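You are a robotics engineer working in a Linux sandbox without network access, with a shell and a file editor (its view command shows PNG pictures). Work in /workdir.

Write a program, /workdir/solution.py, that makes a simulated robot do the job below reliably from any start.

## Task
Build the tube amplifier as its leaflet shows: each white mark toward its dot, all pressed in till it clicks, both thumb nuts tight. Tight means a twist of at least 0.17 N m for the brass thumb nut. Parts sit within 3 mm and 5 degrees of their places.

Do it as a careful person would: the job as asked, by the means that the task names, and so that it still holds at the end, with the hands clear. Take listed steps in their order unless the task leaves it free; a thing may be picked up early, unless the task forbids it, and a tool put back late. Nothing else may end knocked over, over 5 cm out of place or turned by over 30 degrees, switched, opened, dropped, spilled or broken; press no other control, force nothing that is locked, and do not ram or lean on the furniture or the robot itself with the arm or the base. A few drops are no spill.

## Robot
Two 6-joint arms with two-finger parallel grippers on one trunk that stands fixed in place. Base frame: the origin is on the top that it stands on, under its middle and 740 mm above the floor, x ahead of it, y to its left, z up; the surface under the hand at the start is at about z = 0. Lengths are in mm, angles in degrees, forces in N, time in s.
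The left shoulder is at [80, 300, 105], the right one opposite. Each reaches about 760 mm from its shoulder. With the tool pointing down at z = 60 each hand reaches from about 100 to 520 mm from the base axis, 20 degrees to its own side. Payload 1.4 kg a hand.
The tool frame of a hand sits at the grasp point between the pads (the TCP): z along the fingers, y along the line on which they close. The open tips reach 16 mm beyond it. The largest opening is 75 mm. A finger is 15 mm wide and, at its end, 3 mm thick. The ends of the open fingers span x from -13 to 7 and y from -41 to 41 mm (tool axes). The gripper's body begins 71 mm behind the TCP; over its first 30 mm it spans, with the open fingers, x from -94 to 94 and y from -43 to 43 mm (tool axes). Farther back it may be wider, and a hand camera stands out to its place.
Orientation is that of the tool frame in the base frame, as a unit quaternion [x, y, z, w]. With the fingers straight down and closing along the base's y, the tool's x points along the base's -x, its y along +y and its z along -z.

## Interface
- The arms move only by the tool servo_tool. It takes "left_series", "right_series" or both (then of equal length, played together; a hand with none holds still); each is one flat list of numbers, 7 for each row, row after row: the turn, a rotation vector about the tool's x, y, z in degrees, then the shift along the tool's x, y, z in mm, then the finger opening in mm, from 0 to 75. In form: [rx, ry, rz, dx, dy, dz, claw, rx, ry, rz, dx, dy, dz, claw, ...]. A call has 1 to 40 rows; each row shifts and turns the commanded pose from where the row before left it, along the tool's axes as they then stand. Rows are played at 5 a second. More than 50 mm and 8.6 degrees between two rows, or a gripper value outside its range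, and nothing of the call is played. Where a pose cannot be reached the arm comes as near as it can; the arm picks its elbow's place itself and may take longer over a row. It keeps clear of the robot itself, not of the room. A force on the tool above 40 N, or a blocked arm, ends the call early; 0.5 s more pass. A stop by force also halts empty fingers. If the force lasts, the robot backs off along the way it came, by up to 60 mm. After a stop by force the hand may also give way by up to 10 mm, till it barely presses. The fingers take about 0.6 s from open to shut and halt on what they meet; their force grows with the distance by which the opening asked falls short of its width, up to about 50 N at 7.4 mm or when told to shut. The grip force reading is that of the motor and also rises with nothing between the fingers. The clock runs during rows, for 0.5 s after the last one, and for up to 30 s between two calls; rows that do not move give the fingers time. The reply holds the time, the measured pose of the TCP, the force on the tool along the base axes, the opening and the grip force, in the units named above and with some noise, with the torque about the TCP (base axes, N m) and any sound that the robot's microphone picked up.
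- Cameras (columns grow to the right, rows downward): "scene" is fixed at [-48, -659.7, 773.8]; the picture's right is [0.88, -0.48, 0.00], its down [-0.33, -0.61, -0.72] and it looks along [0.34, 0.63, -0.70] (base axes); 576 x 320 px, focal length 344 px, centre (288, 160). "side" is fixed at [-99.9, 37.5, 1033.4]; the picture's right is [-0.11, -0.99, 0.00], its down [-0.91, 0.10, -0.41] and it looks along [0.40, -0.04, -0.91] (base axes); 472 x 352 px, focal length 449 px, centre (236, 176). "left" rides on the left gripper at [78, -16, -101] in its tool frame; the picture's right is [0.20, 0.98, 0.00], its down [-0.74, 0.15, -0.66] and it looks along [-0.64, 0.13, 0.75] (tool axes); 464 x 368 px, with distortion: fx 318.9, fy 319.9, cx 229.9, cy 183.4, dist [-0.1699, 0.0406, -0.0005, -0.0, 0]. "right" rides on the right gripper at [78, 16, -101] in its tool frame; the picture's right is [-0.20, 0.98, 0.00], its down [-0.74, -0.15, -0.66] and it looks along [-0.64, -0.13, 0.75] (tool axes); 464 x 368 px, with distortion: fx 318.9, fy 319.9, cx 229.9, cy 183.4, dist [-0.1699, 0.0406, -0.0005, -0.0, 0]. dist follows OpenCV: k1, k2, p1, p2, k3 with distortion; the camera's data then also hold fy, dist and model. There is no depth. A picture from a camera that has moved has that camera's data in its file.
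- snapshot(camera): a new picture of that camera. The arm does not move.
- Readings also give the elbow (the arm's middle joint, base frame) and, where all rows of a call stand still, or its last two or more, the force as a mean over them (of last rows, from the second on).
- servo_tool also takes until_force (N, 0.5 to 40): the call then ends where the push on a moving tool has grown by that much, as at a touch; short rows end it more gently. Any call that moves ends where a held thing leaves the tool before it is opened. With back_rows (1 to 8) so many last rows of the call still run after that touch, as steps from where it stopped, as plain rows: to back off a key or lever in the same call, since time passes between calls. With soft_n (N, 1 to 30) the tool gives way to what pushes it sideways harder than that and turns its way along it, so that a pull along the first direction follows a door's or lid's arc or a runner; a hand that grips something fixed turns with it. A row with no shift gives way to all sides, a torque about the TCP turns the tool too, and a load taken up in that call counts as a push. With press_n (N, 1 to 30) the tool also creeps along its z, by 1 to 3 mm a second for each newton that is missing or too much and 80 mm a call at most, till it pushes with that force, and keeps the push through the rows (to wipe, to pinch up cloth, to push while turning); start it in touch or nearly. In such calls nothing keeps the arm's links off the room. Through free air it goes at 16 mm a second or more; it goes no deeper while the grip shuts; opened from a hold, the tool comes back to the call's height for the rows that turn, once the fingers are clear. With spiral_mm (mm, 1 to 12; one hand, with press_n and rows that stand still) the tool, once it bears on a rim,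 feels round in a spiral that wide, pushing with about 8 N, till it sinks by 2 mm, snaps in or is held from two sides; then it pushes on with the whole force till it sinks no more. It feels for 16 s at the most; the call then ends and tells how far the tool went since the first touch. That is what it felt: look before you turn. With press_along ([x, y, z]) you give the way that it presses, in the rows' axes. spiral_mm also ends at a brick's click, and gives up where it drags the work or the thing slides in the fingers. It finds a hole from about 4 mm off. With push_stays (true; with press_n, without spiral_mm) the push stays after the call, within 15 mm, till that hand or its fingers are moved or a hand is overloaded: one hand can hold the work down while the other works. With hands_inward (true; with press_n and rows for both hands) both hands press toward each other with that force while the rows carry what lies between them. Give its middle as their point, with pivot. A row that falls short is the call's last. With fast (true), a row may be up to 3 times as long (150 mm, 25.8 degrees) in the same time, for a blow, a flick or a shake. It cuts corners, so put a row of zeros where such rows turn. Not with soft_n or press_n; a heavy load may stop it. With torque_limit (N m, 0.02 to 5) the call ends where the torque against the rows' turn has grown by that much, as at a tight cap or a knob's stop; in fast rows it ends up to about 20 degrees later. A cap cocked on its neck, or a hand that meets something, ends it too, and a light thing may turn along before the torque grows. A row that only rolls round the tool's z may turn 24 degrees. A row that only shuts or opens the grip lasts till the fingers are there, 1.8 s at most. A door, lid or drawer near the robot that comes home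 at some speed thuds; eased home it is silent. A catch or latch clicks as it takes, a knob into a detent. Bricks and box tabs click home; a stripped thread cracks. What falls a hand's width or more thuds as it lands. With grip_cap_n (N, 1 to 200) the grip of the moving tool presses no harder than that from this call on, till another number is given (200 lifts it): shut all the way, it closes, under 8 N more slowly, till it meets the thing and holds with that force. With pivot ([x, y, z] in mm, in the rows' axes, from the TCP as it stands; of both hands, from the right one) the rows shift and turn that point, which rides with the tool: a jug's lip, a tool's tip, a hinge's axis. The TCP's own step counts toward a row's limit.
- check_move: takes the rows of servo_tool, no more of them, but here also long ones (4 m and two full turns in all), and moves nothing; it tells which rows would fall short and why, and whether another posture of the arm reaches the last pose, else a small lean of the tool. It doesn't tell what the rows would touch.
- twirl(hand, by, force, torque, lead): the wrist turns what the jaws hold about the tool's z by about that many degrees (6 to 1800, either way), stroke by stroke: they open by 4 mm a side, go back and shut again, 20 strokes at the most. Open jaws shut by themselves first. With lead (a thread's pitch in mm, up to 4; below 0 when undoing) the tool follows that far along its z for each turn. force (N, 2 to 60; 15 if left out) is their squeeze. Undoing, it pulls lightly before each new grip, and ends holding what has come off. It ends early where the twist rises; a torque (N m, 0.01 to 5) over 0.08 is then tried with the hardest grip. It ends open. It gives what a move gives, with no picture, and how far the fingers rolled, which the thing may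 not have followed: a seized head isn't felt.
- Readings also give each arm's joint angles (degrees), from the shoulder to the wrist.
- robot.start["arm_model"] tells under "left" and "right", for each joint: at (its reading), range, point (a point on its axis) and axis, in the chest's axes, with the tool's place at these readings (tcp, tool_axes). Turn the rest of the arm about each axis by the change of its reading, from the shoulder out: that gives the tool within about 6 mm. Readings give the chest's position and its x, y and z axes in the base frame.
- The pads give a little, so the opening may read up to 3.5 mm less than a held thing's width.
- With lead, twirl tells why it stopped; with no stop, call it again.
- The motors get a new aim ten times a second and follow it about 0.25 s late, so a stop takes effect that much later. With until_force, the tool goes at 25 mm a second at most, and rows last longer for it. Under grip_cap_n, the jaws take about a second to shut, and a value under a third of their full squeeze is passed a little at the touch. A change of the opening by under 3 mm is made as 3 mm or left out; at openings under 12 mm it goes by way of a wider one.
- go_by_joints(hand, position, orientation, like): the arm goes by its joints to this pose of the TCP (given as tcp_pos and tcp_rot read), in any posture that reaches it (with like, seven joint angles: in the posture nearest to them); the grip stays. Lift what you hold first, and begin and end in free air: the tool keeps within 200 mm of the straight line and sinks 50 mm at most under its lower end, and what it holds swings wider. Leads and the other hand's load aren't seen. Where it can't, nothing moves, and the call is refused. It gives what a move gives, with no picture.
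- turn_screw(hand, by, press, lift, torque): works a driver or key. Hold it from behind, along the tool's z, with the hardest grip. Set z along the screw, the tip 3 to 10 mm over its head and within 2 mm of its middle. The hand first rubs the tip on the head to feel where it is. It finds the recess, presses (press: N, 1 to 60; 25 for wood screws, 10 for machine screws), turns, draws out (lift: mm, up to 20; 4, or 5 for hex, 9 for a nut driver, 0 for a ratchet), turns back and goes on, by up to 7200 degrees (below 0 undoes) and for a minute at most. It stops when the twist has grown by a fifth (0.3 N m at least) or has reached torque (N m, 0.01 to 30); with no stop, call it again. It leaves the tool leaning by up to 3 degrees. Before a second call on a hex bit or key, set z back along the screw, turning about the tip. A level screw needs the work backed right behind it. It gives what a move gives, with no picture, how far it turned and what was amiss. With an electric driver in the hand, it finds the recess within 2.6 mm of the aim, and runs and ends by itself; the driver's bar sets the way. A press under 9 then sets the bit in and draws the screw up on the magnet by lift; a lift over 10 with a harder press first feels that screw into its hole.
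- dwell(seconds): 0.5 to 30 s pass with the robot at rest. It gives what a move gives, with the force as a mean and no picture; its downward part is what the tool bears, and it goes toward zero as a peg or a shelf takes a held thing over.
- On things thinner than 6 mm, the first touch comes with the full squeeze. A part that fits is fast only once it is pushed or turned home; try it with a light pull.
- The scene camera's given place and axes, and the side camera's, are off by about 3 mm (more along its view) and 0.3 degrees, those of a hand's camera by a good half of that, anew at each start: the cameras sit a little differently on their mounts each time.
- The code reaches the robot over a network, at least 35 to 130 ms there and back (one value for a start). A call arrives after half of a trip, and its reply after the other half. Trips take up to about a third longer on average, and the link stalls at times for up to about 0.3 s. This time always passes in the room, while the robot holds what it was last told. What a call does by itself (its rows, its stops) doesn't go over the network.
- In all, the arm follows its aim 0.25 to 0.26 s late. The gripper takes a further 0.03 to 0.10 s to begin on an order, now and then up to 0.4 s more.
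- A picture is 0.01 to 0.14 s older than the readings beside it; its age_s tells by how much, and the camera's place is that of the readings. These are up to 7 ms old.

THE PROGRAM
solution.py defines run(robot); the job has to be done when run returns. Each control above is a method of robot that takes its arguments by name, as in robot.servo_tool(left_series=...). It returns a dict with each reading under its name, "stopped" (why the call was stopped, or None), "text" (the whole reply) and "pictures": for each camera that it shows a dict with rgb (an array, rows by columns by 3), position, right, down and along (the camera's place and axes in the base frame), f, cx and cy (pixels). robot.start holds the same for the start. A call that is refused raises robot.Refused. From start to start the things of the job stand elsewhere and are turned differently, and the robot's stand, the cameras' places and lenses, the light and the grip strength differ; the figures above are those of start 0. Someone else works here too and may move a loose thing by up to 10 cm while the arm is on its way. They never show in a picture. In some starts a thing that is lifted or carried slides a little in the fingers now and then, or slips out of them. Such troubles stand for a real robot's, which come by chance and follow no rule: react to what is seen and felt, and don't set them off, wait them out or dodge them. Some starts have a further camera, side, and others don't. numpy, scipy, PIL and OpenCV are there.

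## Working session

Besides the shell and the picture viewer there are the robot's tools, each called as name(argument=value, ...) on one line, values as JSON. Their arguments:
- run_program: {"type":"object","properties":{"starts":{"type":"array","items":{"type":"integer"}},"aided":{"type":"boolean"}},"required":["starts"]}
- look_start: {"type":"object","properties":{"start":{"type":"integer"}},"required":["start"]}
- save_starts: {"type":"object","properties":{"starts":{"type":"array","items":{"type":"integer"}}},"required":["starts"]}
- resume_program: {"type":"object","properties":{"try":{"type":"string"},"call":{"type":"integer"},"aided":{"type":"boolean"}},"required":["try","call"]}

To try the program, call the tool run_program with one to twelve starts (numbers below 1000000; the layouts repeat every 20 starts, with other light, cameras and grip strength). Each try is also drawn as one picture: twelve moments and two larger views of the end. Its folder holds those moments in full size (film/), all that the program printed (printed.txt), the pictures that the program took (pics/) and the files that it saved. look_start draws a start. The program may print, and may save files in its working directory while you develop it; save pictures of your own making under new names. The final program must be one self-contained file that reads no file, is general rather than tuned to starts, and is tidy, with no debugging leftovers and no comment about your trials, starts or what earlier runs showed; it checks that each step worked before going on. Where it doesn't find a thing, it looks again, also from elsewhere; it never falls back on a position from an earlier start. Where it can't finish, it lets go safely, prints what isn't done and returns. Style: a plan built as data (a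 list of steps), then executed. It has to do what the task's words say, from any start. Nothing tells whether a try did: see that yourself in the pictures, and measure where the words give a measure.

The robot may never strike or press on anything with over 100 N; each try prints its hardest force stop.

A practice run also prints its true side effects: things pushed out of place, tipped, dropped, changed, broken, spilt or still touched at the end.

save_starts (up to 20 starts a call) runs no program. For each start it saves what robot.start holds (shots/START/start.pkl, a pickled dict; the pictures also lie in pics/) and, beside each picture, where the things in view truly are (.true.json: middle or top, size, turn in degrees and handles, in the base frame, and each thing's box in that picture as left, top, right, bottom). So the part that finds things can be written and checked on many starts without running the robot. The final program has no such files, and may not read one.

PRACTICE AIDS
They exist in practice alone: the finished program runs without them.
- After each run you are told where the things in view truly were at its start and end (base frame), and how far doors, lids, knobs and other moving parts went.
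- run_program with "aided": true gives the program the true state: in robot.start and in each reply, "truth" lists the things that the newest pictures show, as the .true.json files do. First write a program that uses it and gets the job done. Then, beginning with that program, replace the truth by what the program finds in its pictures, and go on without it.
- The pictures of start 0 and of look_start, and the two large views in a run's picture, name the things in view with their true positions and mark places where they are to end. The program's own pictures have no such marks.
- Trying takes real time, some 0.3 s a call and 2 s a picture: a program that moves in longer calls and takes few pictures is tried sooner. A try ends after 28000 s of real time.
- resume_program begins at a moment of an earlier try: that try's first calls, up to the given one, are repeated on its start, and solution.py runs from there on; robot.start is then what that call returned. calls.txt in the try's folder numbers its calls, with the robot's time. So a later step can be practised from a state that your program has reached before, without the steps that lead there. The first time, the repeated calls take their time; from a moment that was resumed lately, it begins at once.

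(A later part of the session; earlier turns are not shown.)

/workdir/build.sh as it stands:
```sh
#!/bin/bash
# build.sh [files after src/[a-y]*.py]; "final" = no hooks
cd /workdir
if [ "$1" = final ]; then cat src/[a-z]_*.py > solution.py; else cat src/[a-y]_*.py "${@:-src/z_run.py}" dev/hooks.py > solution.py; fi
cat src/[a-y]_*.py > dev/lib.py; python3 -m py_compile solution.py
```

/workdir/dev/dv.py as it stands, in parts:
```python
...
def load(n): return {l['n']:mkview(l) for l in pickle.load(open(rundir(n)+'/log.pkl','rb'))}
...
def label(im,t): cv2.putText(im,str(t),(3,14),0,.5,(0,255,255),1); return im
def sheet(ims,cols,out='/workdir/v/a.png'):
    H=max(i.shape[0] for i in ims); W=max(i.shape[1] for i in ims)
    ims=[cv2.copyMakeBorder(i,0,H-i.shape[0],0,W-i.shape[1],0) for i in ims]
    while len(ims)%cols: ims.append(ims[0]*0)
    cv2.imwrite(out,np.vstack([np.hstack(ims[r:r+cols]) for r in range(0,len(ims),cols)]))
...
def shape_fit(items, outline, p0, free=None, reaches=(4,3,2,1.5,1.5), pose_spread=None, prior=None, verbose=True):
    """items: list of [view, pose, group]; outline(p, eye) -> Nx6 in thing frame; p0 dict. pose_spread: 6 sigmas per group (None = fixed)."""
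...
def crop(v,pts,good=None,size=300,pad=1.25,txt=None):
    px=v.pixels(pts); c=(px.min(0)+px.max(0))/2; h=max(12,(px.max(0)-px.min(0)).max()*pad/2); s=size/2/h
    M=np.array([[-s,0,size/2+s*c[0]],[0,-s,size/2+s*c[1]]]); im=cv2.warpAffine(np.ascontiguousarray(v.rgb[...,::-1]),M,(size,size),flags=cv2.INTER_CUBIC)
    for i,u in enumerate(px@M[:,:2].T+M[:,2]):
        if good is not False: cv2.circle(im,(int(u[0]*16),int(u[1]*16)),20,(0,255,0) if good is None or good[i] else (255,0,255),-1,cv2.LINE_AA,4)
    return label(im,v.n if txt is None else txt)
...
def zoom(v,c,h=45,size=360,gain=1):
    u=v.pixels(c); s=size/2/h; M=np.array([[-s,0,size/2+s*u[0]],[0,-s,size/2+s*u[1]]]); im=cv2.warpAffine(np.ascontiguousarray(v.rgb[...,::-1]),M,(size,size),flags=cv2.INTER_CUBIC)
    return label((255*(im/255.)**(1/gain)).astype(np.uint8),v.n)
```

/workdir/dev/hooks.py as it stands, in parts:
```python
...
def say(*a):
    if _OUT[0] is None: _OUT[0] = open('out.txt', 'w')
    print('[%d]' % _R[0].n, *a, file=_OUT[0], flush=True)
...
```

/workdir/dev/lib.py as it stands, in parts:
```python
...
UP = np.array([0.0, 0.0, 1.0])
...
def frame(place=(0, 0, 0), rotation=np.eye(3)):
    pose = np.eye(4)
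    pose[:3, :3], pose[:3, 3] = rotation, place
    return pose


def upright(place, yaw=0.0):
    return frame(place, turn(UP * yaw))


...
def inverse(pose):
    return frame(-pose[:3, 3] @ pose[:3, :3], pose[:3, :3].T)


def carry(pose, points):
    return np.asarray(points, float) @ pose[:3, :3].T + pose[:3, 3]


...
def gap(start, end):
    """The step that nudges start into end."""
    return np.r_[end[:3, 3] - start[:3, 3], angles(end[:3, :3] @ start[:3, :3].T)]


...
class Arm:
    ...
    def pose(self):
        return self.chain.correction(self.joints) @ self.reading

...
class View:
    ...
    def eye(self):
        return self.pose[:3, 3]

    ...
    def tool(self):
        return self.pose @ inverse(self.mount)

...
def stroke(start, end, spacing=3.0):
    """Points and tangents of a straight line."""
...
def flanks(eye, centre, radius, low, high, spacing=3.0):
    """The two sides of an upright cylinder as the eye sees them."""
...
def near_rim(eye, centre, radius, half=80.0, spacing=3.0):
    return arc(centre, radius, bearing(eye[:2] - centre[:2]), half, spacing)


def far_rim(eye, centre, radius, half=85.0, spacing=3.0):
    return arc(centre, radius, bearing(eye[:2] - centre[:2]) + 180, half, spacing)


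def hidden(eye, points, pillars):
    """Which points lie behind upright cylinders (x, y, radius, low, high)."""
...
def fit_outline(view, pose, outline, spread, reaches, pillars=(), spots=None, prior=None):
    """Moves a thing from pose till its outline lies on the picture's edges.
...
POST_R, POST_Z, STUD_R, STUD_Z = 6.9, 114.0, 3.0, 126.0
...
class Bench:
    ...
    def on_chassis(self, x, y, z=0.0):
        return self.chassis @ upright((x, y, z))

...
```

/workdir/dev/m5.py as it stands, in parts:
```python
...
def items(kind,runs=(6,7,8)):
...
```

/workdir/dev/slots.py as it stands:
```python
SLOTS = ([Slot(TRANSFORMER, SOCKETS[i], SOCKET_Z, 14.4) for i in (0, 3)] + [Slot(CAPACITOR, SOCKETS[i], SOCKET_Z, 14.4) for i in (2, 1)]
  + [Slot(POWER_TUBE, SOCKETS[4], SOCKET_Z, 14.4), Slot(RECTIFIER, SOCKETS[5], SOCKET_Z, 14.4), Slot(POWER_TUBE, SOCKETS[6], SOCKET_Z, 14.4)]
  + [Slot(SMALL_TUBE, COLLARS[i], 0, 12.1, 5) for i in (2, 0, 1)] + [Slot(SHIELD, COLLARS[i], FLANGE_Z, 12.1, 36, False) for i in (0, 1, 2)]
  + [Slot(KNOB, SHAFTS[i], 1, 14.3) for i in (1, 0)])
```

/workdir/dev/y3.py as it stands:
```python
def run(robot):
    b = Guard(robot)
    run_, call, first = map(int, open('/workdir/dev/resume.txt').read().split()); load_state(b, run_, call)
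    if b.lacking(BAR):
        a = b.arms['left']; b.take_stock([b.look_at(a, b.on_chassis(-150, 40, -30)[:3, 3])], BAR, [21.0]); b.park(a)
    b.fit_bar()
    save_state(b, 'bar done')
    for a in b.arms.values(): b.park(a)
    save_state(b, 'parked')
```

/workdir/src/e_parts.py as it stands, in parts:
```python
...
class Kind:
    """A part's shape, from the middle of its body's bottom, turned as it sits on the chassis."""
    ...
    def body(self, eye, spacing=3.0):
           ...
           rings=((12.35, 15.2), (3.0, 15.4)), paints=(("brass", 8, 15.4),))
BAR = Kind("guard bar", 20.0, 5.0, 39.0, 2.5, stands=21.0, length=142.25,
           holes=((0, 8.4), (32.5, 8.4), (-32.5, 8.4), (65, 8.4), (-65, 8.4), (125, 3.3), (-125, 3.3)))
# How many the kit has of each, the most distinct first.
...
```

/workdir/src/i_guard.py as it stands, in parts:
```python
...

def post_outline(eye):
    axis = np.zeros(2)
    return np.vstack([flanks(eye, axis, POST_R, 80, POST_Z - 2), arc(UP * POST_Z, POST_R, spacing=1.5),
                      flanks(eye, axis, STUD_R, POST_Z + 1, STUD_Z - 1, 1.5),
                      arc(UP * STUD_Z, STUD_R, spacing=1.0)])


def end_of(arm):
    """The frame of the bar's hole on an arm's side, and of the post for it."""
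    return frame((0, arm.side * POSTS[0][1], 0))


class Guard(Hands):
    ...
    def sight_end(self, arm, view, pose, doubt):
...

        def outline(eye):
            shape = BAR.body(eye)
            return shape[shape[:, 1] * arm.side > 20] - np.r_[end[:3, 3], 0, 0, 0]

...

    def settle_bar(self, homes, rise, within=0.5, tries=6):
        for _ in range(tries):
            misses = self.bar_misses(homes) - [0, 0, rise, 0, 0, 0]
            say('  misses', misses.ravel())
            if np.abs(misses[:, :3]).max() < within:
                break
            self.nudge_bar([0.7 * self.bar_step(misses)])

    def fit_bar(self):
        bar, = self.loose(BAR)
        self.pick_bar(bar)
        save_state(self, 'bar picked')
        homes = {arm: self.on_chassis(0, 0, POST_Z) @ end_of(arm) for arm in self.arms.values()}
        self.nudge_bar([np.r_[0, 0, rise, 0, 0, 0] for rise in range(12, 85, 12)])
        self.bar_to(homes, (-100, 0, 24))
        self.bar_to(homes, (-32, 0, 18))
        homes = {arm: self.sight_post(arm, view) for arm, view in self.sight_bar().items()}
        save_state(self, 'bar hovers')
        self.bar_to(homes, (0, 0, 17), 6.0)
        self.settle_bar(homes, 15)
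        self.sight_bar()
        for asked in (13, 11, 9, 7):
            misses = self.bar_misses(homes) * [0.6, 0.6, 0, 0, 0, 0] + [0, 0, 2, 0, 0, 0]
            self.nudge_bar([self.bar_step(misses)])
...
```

View /workdir/v/a.png

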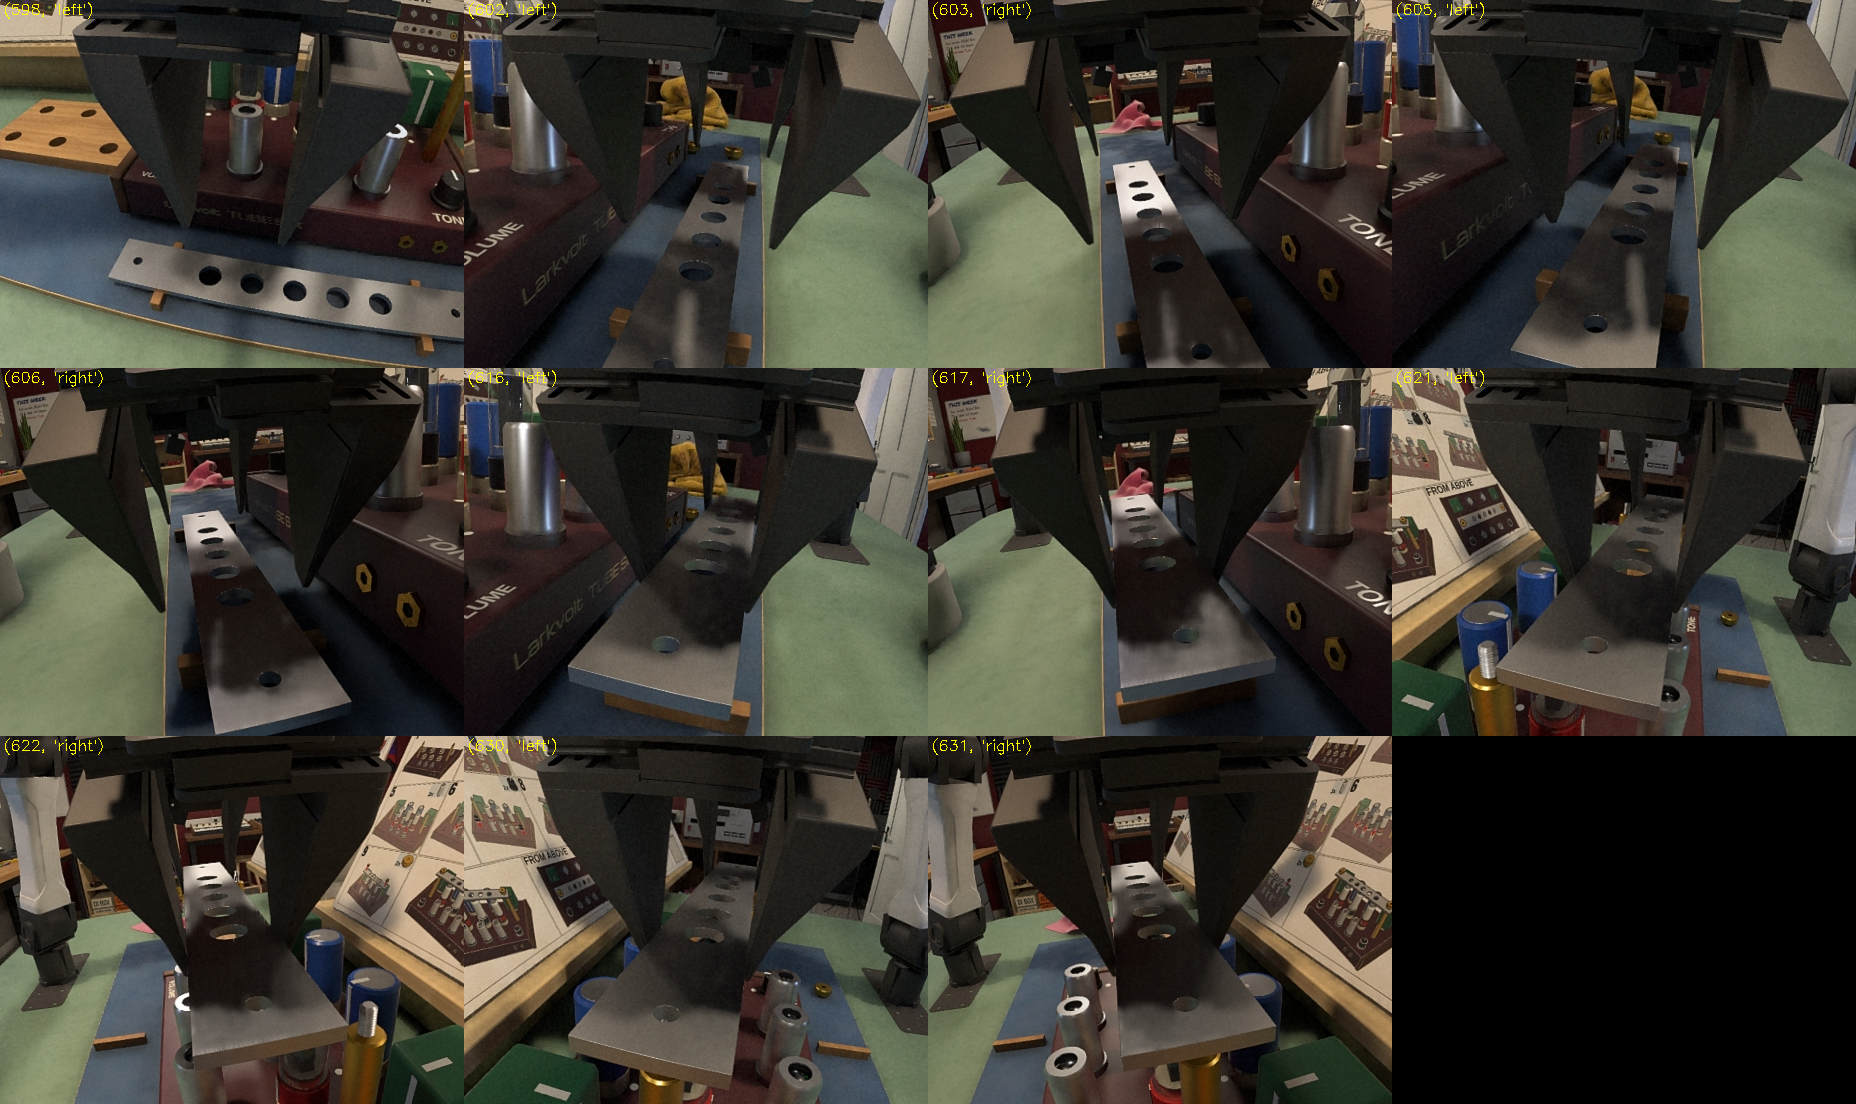

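```bash
cd /workdir && ./p <<'E'
V=load(24); ims=[]
for n in (621,622,630,631):
    v=V[n]; s=1 if v.hand=='left' else -1; C=v.notes['chassis']
    if n<630: ims.append(zoom(v,carry(C,[0,125*s,117]),45,450,1.3))
    ims.append(zoom(v,carry(v.tool@v.notes['hold'],[0,125*s,5]),28,450,1.3))
sheet(ims,3)
I=[[V[n],V[n].tool@V[n].notes['hold']@frame((0,125*(1 if V[n].hand=='left' else -1),0))@upright((0,0,0),0 if V[n].hand=='left' else 180),n] for n in (616,617,621,622,630,631)]
def out(p,e):
    w,l=p['w'],p['l']
    return np.vstack([L((w,l,5),(-w,l,5),14),L((w,l,p['b']),(-w,l,p['b']),14),L((w,l,5),(w,-35,5),14),L((-w,l,5),(-w,-35,5),14),N((0,0,5),p['r'],20),N((0,-60,5),p['R'],16),N((0,-92.5,5),p['R'],10),N((0,-125,5),p['R'],8)])
q,d,P,G=shape_fit(I,out,dict(w=20,l=17,b=0,R=8.5,r=3.3),pose_spread=np.array([2,2,2,1,1,1]))
for n in d: print(n,d[n])
I2=[[V[n],V[n].notes['chassis']@frame((0,125*(1 if V[n].hand=='left' else -1),126)),n] for n in (621,622)]
def out2(p,e):
    return np.vstack([FL(e,(0,0),p['R'],-40,-15,10),N((0,0,p['z']),p['Rt'],24),FL(e,(0,0),p['r'],-10,-2,8),FR(e,(0,0,0),p['rt'],8)])
q,d,P2,G2=shape_fit(I2,out2,dict(R=6.9,Rt=6.5,z=-12,r=3,rt=2.7),pose_spread=np.array([1,1,.5,.2,.2,.01]))
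for n in d: print(n,d[n])
sheet([crop(it[0],p,g,450) for it,p,g in list(zip(I,P,G))[2:]]+[crop(it[0],p,g,450) for it,p,g in zip(I2,P2,G2)],3,'/workdir/v/b.png')
E
```

```text
{'w': (19.89, 0.07), 'l': (17.29, 0.05), 'b': (0.22, 0.03), 'R': (8.88, 0.03), 'r': (3.92, 0.02)} rms 0.31 good 0.87
616 [ 0.04 -0.15  0.81  0.03  0.44 -1.14]
617 [-0.25 -0.35 -0.9   0.32  0.23 -1.16]
621 [-0.14  0.25  0.13 -0.07  0.1  -0.12]
622 [-0.12 -0.45  0.43 -0.2  -0.15  0.02]
630 [-0.13  0.26  0.27 -0.1   0.05  0.07]
631 [-0.18 -0.37  0.09  0.26 -0.11 -0.19]
{'R': (6.92, 0.04), 'Rt': (6.93, 0.04), 'z': (-12.08, 0.14), 'r': (2.91, 0.03), 'rt': (2.13, 0.11)} rms 0.32 good 0.77
621 [ 0.06  0.21  0.14 -0.02 -0.08  0.  ]
622 [ 0.1   0.89  0.11 -0.01 -0.11  0.  ]
```

View /workdir/v/a.png

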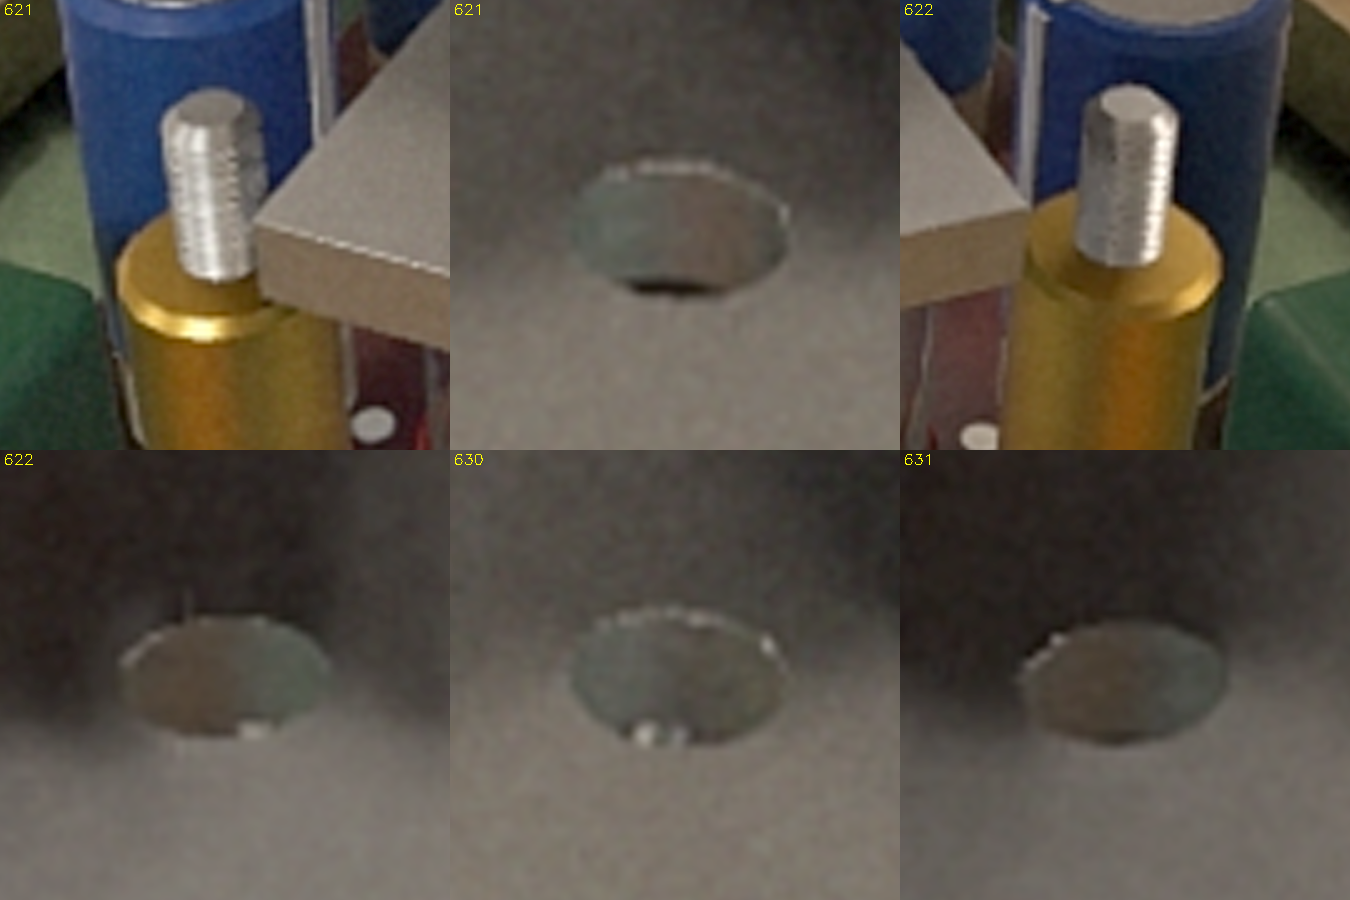

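View /workdir/v/b.png

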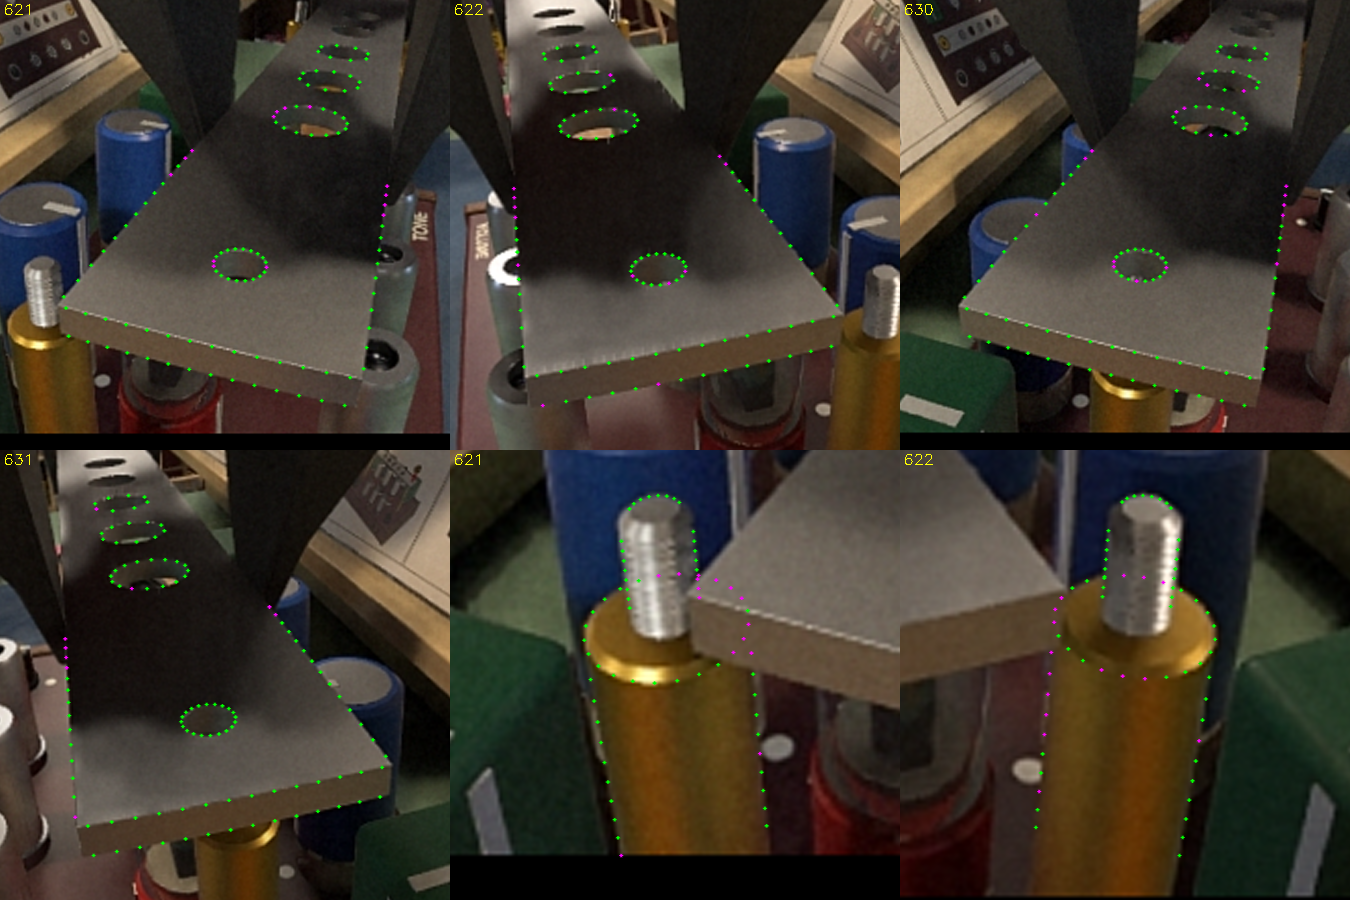

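```bash
cd /workdir && ./p <<'E'
sub('src/e_parts.py','holes=((0, 8.4), (32.5, 8.4), (-32.5, 8.4), (65, 8.4), (-65, 8.4), (125, 3.3), (-125, 3.3)))','holes=((0, 8.8), (32.5, 8.8), (-32.5, 8.8), (65, 8.8), (-65, 8.8), (125, 3.8), (-125, 3.8)))')
sub('src/e_parts.py','BAR = Kind("guard bar", 20.0, 5.0, 39.0, 2.5','BAR = Kind("guard bar", 20.0, 5.0, 39.8, 2.5')
cut('src/i_guard.py','def post_outline','def end_of','''def stud_outline(eye):
    """The edges of a post, from the top of its stud."""
    axis, shoulder = np.zeros(2), POST_Z - STUD_Z
    return np.vstack([flanks(eye, axis, POST_R, -45, shoulder - 2), near_rim(eye, UP * shoulder, POST_R, 130, 1.5),
                      flanks(eye, axis, STUD_R - 0.1, shoulder + 1, -2, 1.2),
                      far_rim(eye, np.zeros(3), STUD_R - 0.9, 80, 0.8)])


def end_outline(eye):
    """The edges of the bar's half that lies toward the eye, from the hole at that end."""
    side, (hole, _) = np.sign(eye[1]), BAR.holes[-2]
    shape = BAR.body(eye)
    lower = stroke((-BAR.radius, side * BAR.length, 0.2), (BAR.radius, side * BAR.length, 0.2))
    return np.vstack([shape[shape[:, 1] * side > 20], lower]) - [0, side * hole, 0, 0, 0, 0]


''')
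cut('src/i_guard.py','''
        def outline(eye):''','''        say('  end\'''','''        fit = fit_outline(view, pose @ end, end_outline, doubt * np.array([1, 1, 1, 0.4, 0.4, 0.4]),
                          (12, 8, 5, 3, 2))
''')
sub('src/i_guard.py','fit.support > 0.7 and','fit.support > 0.55 and')
cut('src/i_guard.py','        post = self.sight_chassis','    def bar_to','''        stud = self.on_chassis(0, 0, STUD_Z) @ end_of(arm)
        fit = fit_outline(view, stud, stud_outline, [1.5, 1.5, 1, 0.2, 0.2, 0.1], (10, 6, 4, 2))
        say('  post', arm.name, view.n, fit.count, round(fit.support, 2), gap(stud, fit.pose))
        return fit.pose @ frame(UP * (POST_Z - STUD_Z))

''')
sub('src/i_guard.py','(-32, 0, 18)','(-37, 0, 18)')
sub('src/i_guard.py','within=0.5, tries=6','within=0.7, tries=4')
E
./build.sh dev/slots.py dev/y3.py
```

```text
(no output)
```

resume_program(try="023_start2", call=596, aided=true)

```text
start 2: the program crashed; ended at 821 s after 52 calls; force stops 0; side effects: tube guard is still touched; picture: runs/025_start2/film.png
truly, at the start (base frame, mm): amplifier chassis middle [357.0, -28.0, 97.0], turned -91.0 degrees; guard bar middle [205.0, -25.0, 24.0], turned -91.0 degrees; output transformer middle [427.0, 349.0, 47.0], turned -74.0 degrees; can capacitor middle [426.0, 274.0, 49.0], turned -88.0 degrees; red-based power tube middle [425.0, 199.0, 58.0], turned -102.0 degrees; control knob middle [272.0, 352.0, 20.0], turned -116.0 degrees; output transformer middle [417.0, -332.0, 47.0], turned -69.0 degrees; can capacitor middle [416.0, -407.0, 49.0], turned -83.0 degrees; red-based power tube middle [418.0, -257.0, 58.0], turned -97.0 degrees; control knob middle [261.0, -404.0, 20.0], turned -111.0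 degrees; black-based rectifier tube middle [343.0, -255.0, 64.0], turned -64.0 degrees; small tube middle [350.0, 201.0, 37.0], turned -78.0 degrees; tube shield middle [271.0, 277.0, 36.0], turned -92.0 degrees; small tube middle [351.0, 276.0, 37.0], turned -106.0 degrees; tube shield middle [262.0, -329.0, 36.0], turned -120.0 degrees; small tube middle [342.0, -330.0, 37.0], turned -73.0 degrees
truly, at the end (base frame, mm): amplifier chassis middle [357.0, -27.0, 97.0], turned -91.0 degrees; guard bar middle [358.0, -28.0, 182.0], turned -92.0 degrees; output transformer middle [420.0, 87.0, 96.0], turned -90.0 degrees; can capacitor middle [419.0, 12.0, 98.0], turned -91.0 degrees; red-based power tube middle [360.0, 37.0, 107.0], turned -91.0 degrees; control knob middle [297.0, 98.0, 72.0], turned -91.0 degrees; output transformer middle [417.0, -143.0, 96.0], turned -91.0 degrees; can capacitor middle [418.0, -68.0, 98.0], turned -91.0 degrees; red-based power tube middle [358.0, -93.0, 107.0], turned -91.0 degrees; control knob middle [293.0, -152.0, 72.0], turned -91.0 degrees; black-based rectifier tube middle [359.0, -28.0, 113.0], turned -92.0 degrees; small tube middle [298.0, 29.0, 88.0], turned -68.0 degrees; tube shield middle [297.0, -26.0, 93.0], turned -92.0 degrees; small tube middle [297.0, -27.0, 88.0], turned -106.0 degrees; tube shield middle [296.0, -83.0, 93.0], turned -140.0 degrees; small tube middle [296.0, -83.0, 88.0], turned -83.0 degrees
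Traceback (most recent call last):
  File "solution.py", line 1738, in run
    try: _run(r)
         ~~~~^^^
  File "solution.py", line 1672, in run
    b.fit_bar()
    ~~~~~~~~~^^
  File "solution.py", line 1653, in fit_bar
    raise Trouble("the guard bar does not go on its posts")
<run_path>.Trouble: the guard bar does not go on its posts
```

```bash
cd /workdir && cat runs/025_start2/out.txt; ./p <<'E'
V=load(25)
sheet([label(big(v,1),(n,v.hand)) for n,v in V.items() if n>618],4)
for n,v in V.items():
    for t in v.truth:
        if 'guard' in t['name'] and n>618: print(n,{k:x for k,x in t.items() if k not in('name','box')})
E
```

```text
[602]   end left 602 52 0.93 [-0.6 -0.5  0.7 -0.2  0.1 -0.1]
[603]   end right 603 59 0.91 [0.9 2.5 0.3 0.3 0.2 0.4]
[605]   end left 605 61 0.84 [ 0.3 -0.2 -0.1  0.2  0.2  0. ]
[606]   end right 606 84 0.94 [ 0.2  0.3 -0.  -0.1 -0.2 -0. ]
[614]   end left 614 72 0.91 [ 0.5  0.   0.2 -0.5 -0.2 -0.7]
[615]   end right 615 69 0.82 [-0.1 -0.4 -1.2  0.4  0.1 -1.1]
[615] == state bar picked
[619]   end left 619 71 0.9 [-0.   0.1  0.1  0.1 -0.  -0. ]
[620]   end right 620 74 0.89 [-0.1 -0.2  0.2 -0.1  0.   0.1]
[620]   post left 619 54 0.92 [-0.   0.5  0.3  0.1 -0.1 -0. ]
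[620]   post right 620 46 0.75 [-0.1  0.9  0.2 -0.  -0.   0. ]
[620] == state bar hovers
[621]   misses [-2.7  0.1  0.  -0.1 -0.1 -0.6 -0.6  2.  -0.7  0.   0.1 -0.3]
[622]   misses [-1.9 -0.5  0.3 -0.2 -0.1 -0.5 -0.1  2.  -0.1 -0.1  0.1 -0.1]
[623]   misses [-0.7 -1.  -0.2  0.   0.  -0.8  0.4  0.4 -1.6  0.   0.2 -0.6]
[624]   misses [ 0.  -1.3 -0.1 -0.1 -0.  -0.9 -0.1  1.  -1.4 -0.   0.1 -0.6]
[626]   end left 626 71 0.9 [-0.1  0.1  0.  -0.2  0.2 -0. ]
[627]   end right 627 72 0.87 [ 0.1  0.  -0.2  0.3  0.2  0.1]
[628]   down 13 [ 0.9 -2.  14.1 -0.7  0.1 -1.1 -0.1  0.4 14.2  0.1  0.3 -0.7] [-0.8 -0.9  3.1] [1.7 1.  0. ]
[629]   down 11 [ 1.2 -2.3 11.9 -0.7  0.2 -0.9  0.6  0.2 13.3 -0.3  0.3 -0.5] [ 1.3 -2.6  1.7] [4.8 1.  2.4]
[630]   down 9 [ 0.7 -1.4  9.9 -0.6  0.3 -0.9  0.7  1.2 10.9 -0.3  0.5 -0.5] [ 0.6 -0.6  1.3] [-3.1 -2.1 -1.6]
[631]   down 7 [ 0.5 -1.9  8.9 -0.8  0.1 -1.1  0.4  0.9 10.8 -0.3  0.1 -0.6] [0.9 0.1 3.3] [ 2.8 -0.2  3.4]
[632]   end left 632 72 0.91 [-0.  -0.  -0.2 -0.1 -0.1  0.1]
[633]   end right 633 71 0.86 [-0.  -0.   0.2 -0.2  0.1  0.1]
[634]   round 0.7 [ 0.4 -1.5  7.5 -1.2 -0.1 -0.9  0.1  0.8 10.9 -0.5  0.2 -0.5] [-1.1 -0.7  0.3] [7.7 0.2 5.1]
[635]   round 1.4 [ 0.3 -1.5  7.5 -1.2 -0.1 -1.1 -0.   0.9 10.8 -0.5  0.2 -0.5] [-0.6  0.  -0.3] [2.6 0.6 3.2]
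[636]   round 2.1 [ 0.3 -1.5  6.9 -1.2  0.1 -1.1 -0.1  1.1 10.6 -0.6  0.3 -0.6] [ 1.1 -0.8  0.9] [ 0.5 -0.7  1. ]
[637]   round 2.8 [ 0.5 -1.   6.8 -1.1  0.  -0.9  0.5  1.5 10.4 -0.4  0.2 -0.5] [ 1.9 -1.4  1.5] [ 0.7 -0.1  0. ]
[638]   round 3.5 [ 0.5 -1.4  6.5 -1.   0.1 -0.9  0.6  1.5 10.5 -0.5  0.2 -0.3] [ 2.5 -1.8  1.8] [4.6 1.8 3.6]
[639]   end left 639 68 0.86 [-0.1 -0.1 -0.6 -0.6 -0.2  0.1]
[640]   end right 640 68 0.83 [ 0.   0.   0.6 -0.7 -0.1  0. ]
[641]   down 5 [ 0.6 -1.2  5.4 -1.8 -0.3 -0.8  0.6  1.4 10.8 -1.2 -0.  -0.3] [ 5.1 -3.5  6.3] [1.4 2.2 0.2]
[642]   down 3 [ 0.4 -1.7  3.9 -1.8 -0.3 -0.9  0.4  1.5 10.2 -1.  -0.2 -0.3] [ 3.3 -2.4  3.5] [2.8 0.6 4.1]
[643]   down 1 [ 0.6 -1.5  3.2 -1.9 -0.7 -0.8  0.3  1.1  9.8 -0.6 -0.7 -0.5] [ 3.8 -3.3  3.1] [6.7 3.6 7.2]
[644]   down -1 [-0.  -1.8  1.9 -2.2 -1.  -0.9  0.1  1.4  9.2 -0.4 -0.9 -0.4] [ 1.8 -0.5  2.1] [2.2 0.7 4.8]
[645]   down -3 [ 0.3 -1.8  1.1 -2.2 -1.2 -0.9  0.1  1.4  8.9 -0.4 -1.2 -0.5] [ 0.9 -0.3  3.4] [2.5 0.7 6.7]
[646]   down -5 [ 0.4 -1.8  0.9 -2.3 -1.3 -1.   0.1  1.5  8.8 -0.3 -1.5 -0.5] [ 1.3 -1.4  3.9] [3.5 0.4 9.7]
[647]   end left 647 69 0.88 [ 0.  -0.1 -0.4 -0.4 -0.1 -0. ]
[648]   end right 648 75 0.91 [ 0.   0.   1.8 -2.   0.  -0. ]
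[648] real 188 cpu 3
619 {'centre': [319.0, -27.0, 191.0], 'size': [284.0, 40.0, 5.0], 'yaw': -91.0, 'tilt': 0, 'foot_top_z': [189.0, 194.0]}
620 {'centre': [319.0, -27.0, 191.0], 'size': [284.0, 40.0, 5.0], 'yaw': -91.0, 'tilt': 0, 'foot_top_z': [189.0, 194.0]}
626 {'centre': [357.0, -28.0, 191.0], 'size': [284.0, 40.0, 5.0], 'yaw': -92.0, 'tilt': 0, 'foot_top_z': [188.0, 194.0]}
627 {'centre': [357.0, -28.0, 191.0], 'size': [284.0, 40.0, 5.0], 'yaw': -92.0, 'tilt': 0, 'foot_top_z': [188.0, 194.0]}
632 {'centre': [358.0, -28.0, 186.0], 'size': [284.0, 40.0, 5.0], 'yaw': -92.0, 'tilt': 1, 'foot_top_z': [182.0, 191.0]}
633 {'centre': [358.0, -28.0, 186.0], 'size': [284.0, 40.0, 5.0], 'yaw': -92.0, 'tilt': 1, 'foot_top_z': [182.0, 191.0]}
639 {'centre': [358.0, -28.0, 185.0], 'size': [284.0, 40.0, 5.0], 'yaw': -92.0, 'tilt': 1, 'foot_top_z': [179.0, 191.0]}
640 {'centre': [358.0, -28.0, 185.0], 'size': [284.0, 40.0, 5.0], 'yaw': -92.0, 'tilt': 1, 'foot_top_z': [179.0, 191.0]}
647 {'centre': [358.0, -28.0, 182.0], 'size': [284.0, 40.0, 5.0], 'yaw': -92.0, 'tilt': 3, 'foot_top_z': [173.0, 192.0]}
648 {'centre': [358.0, -28.0, 182.0], 'size': [284.0, 40.0, 5.0], 'yaw': -92.0, 'tilt': 3, 'foot_top_z': [173.0, 192.0]}
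```

View /workdir/v/a.png

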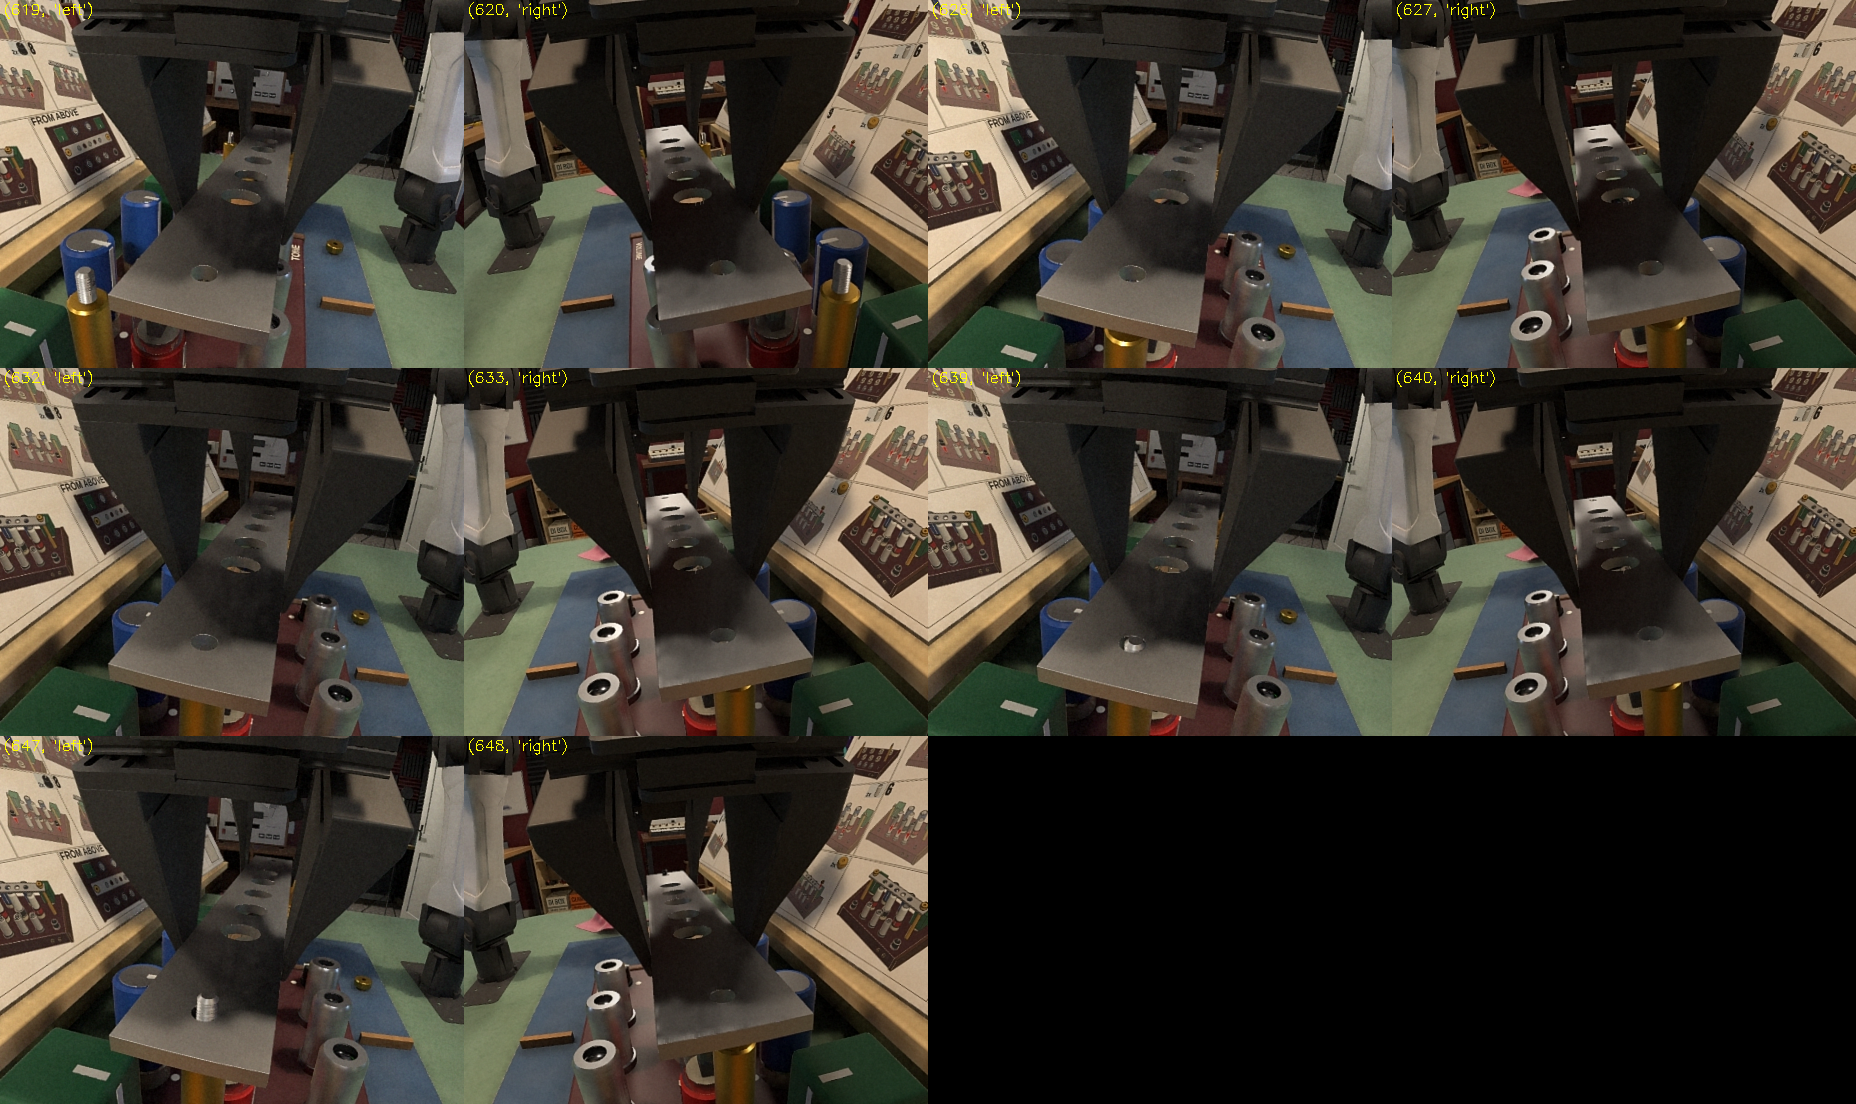

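```bash
cd /workdir && ./p <<'E'
V=load(25); ims=[]
class A: pass
for n in (619,620,626,627,632,633,639,640,647,648):
    v=V[n]; a=A(); a.side=1 if v.hand=='left' else -1; C=v.notes['chassis']
    hole=fit_outline(v,v.tool@v.notes['hold']@end_of(a),end_outline,2*np.array([1,1,1,.4,.4,.4]),(12,8,5,3,2)).pose
    stud=C@frame((0,0,STUD_Z))@end_of(a); pil=[(*hole[:2,3],19,hole[2,3],hole[2,3]+5)]
    f=fit_outline(v,stud,stud_outline,[2,1.5,1,.2,.2,.1],(12,8,5,3,2),pil)
    print(n,v.hand,f.count,round(f.support,2),gap(stud,f.pose),'hole-stud',gap(f.pose@frame(UP*-12),hole))
    P=carry(f.pose,stud_outline(carry(inverse(f.pose),v.eye))[:,:3]); P=P[~hidden(v.eye,P,pil)]
    ims.append(crop(v,P,None,300))
sheet(ims,5)
E
```

```text
619 left 53 0.9 [-0.02  0.49  0.27  0.05 -0.05  0.  ] hole-stud [-38.29  -0.52  15.12  -0.05  -0.07  -0.64]
620 right 46 0.75 [-0.14  0.82  0.2  -0.04 -0.04 -0.  ] hole-stud [-40.94   0.57  14.84   0.15  -0.01  -0.41]
626 left 13 0.93 [ 0.46 -0.42  0.9   0.01 -0.01 -0.  ] hole-stud [-0.28 -0.47 13.84 -0.32  0.29 -0.88]
627 right 18 0.9 [-0.    1.17  0.44  0.01  0.01  0.  ] hole-stud [-3.5  -0.09 15.23 -0.03  0.37 -0.58]
632 left 8 1.0 [ 0.04  0.59  0.    0.01 -0.01 -0.  ] hole-stud [ 1.01 -1.39  8.67 -0.85 -0.06 -0.88]
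633 right 9 0.75 [-0.43  1.58  0.    0.01  0.01  0.  ] hole-stud [-2.42  0.17 12.01 -0.64  0.16 -0.37]
639 left 7 0.88 [ 0.05  0.56  0.    0.01 -0.    0.  ] hole-stud [ 0.97 -1.44  5.8  -1.56 -0.14 -0.77]
640 right 13 0.81 [-0.35  1.74  0.14  0.01  0.01  0.  ] hole-stud [-2.26  0.32 11.86 -1.3   0.05 -0.3 ]
647 left 15 0.83 [-0.45  1.34 -1.8  -0.   -0.03  0.  ] hole-stud [ 1.34 -2.56  2.09 -2.65 -1.4  -0.96]
648 right 19 1.0 [-0.46  1.26  0.4   0.01  0.03  0.  ] hole-stud [-2.7   1.13 11.06 -2.33 -1.47 -0.46]
```

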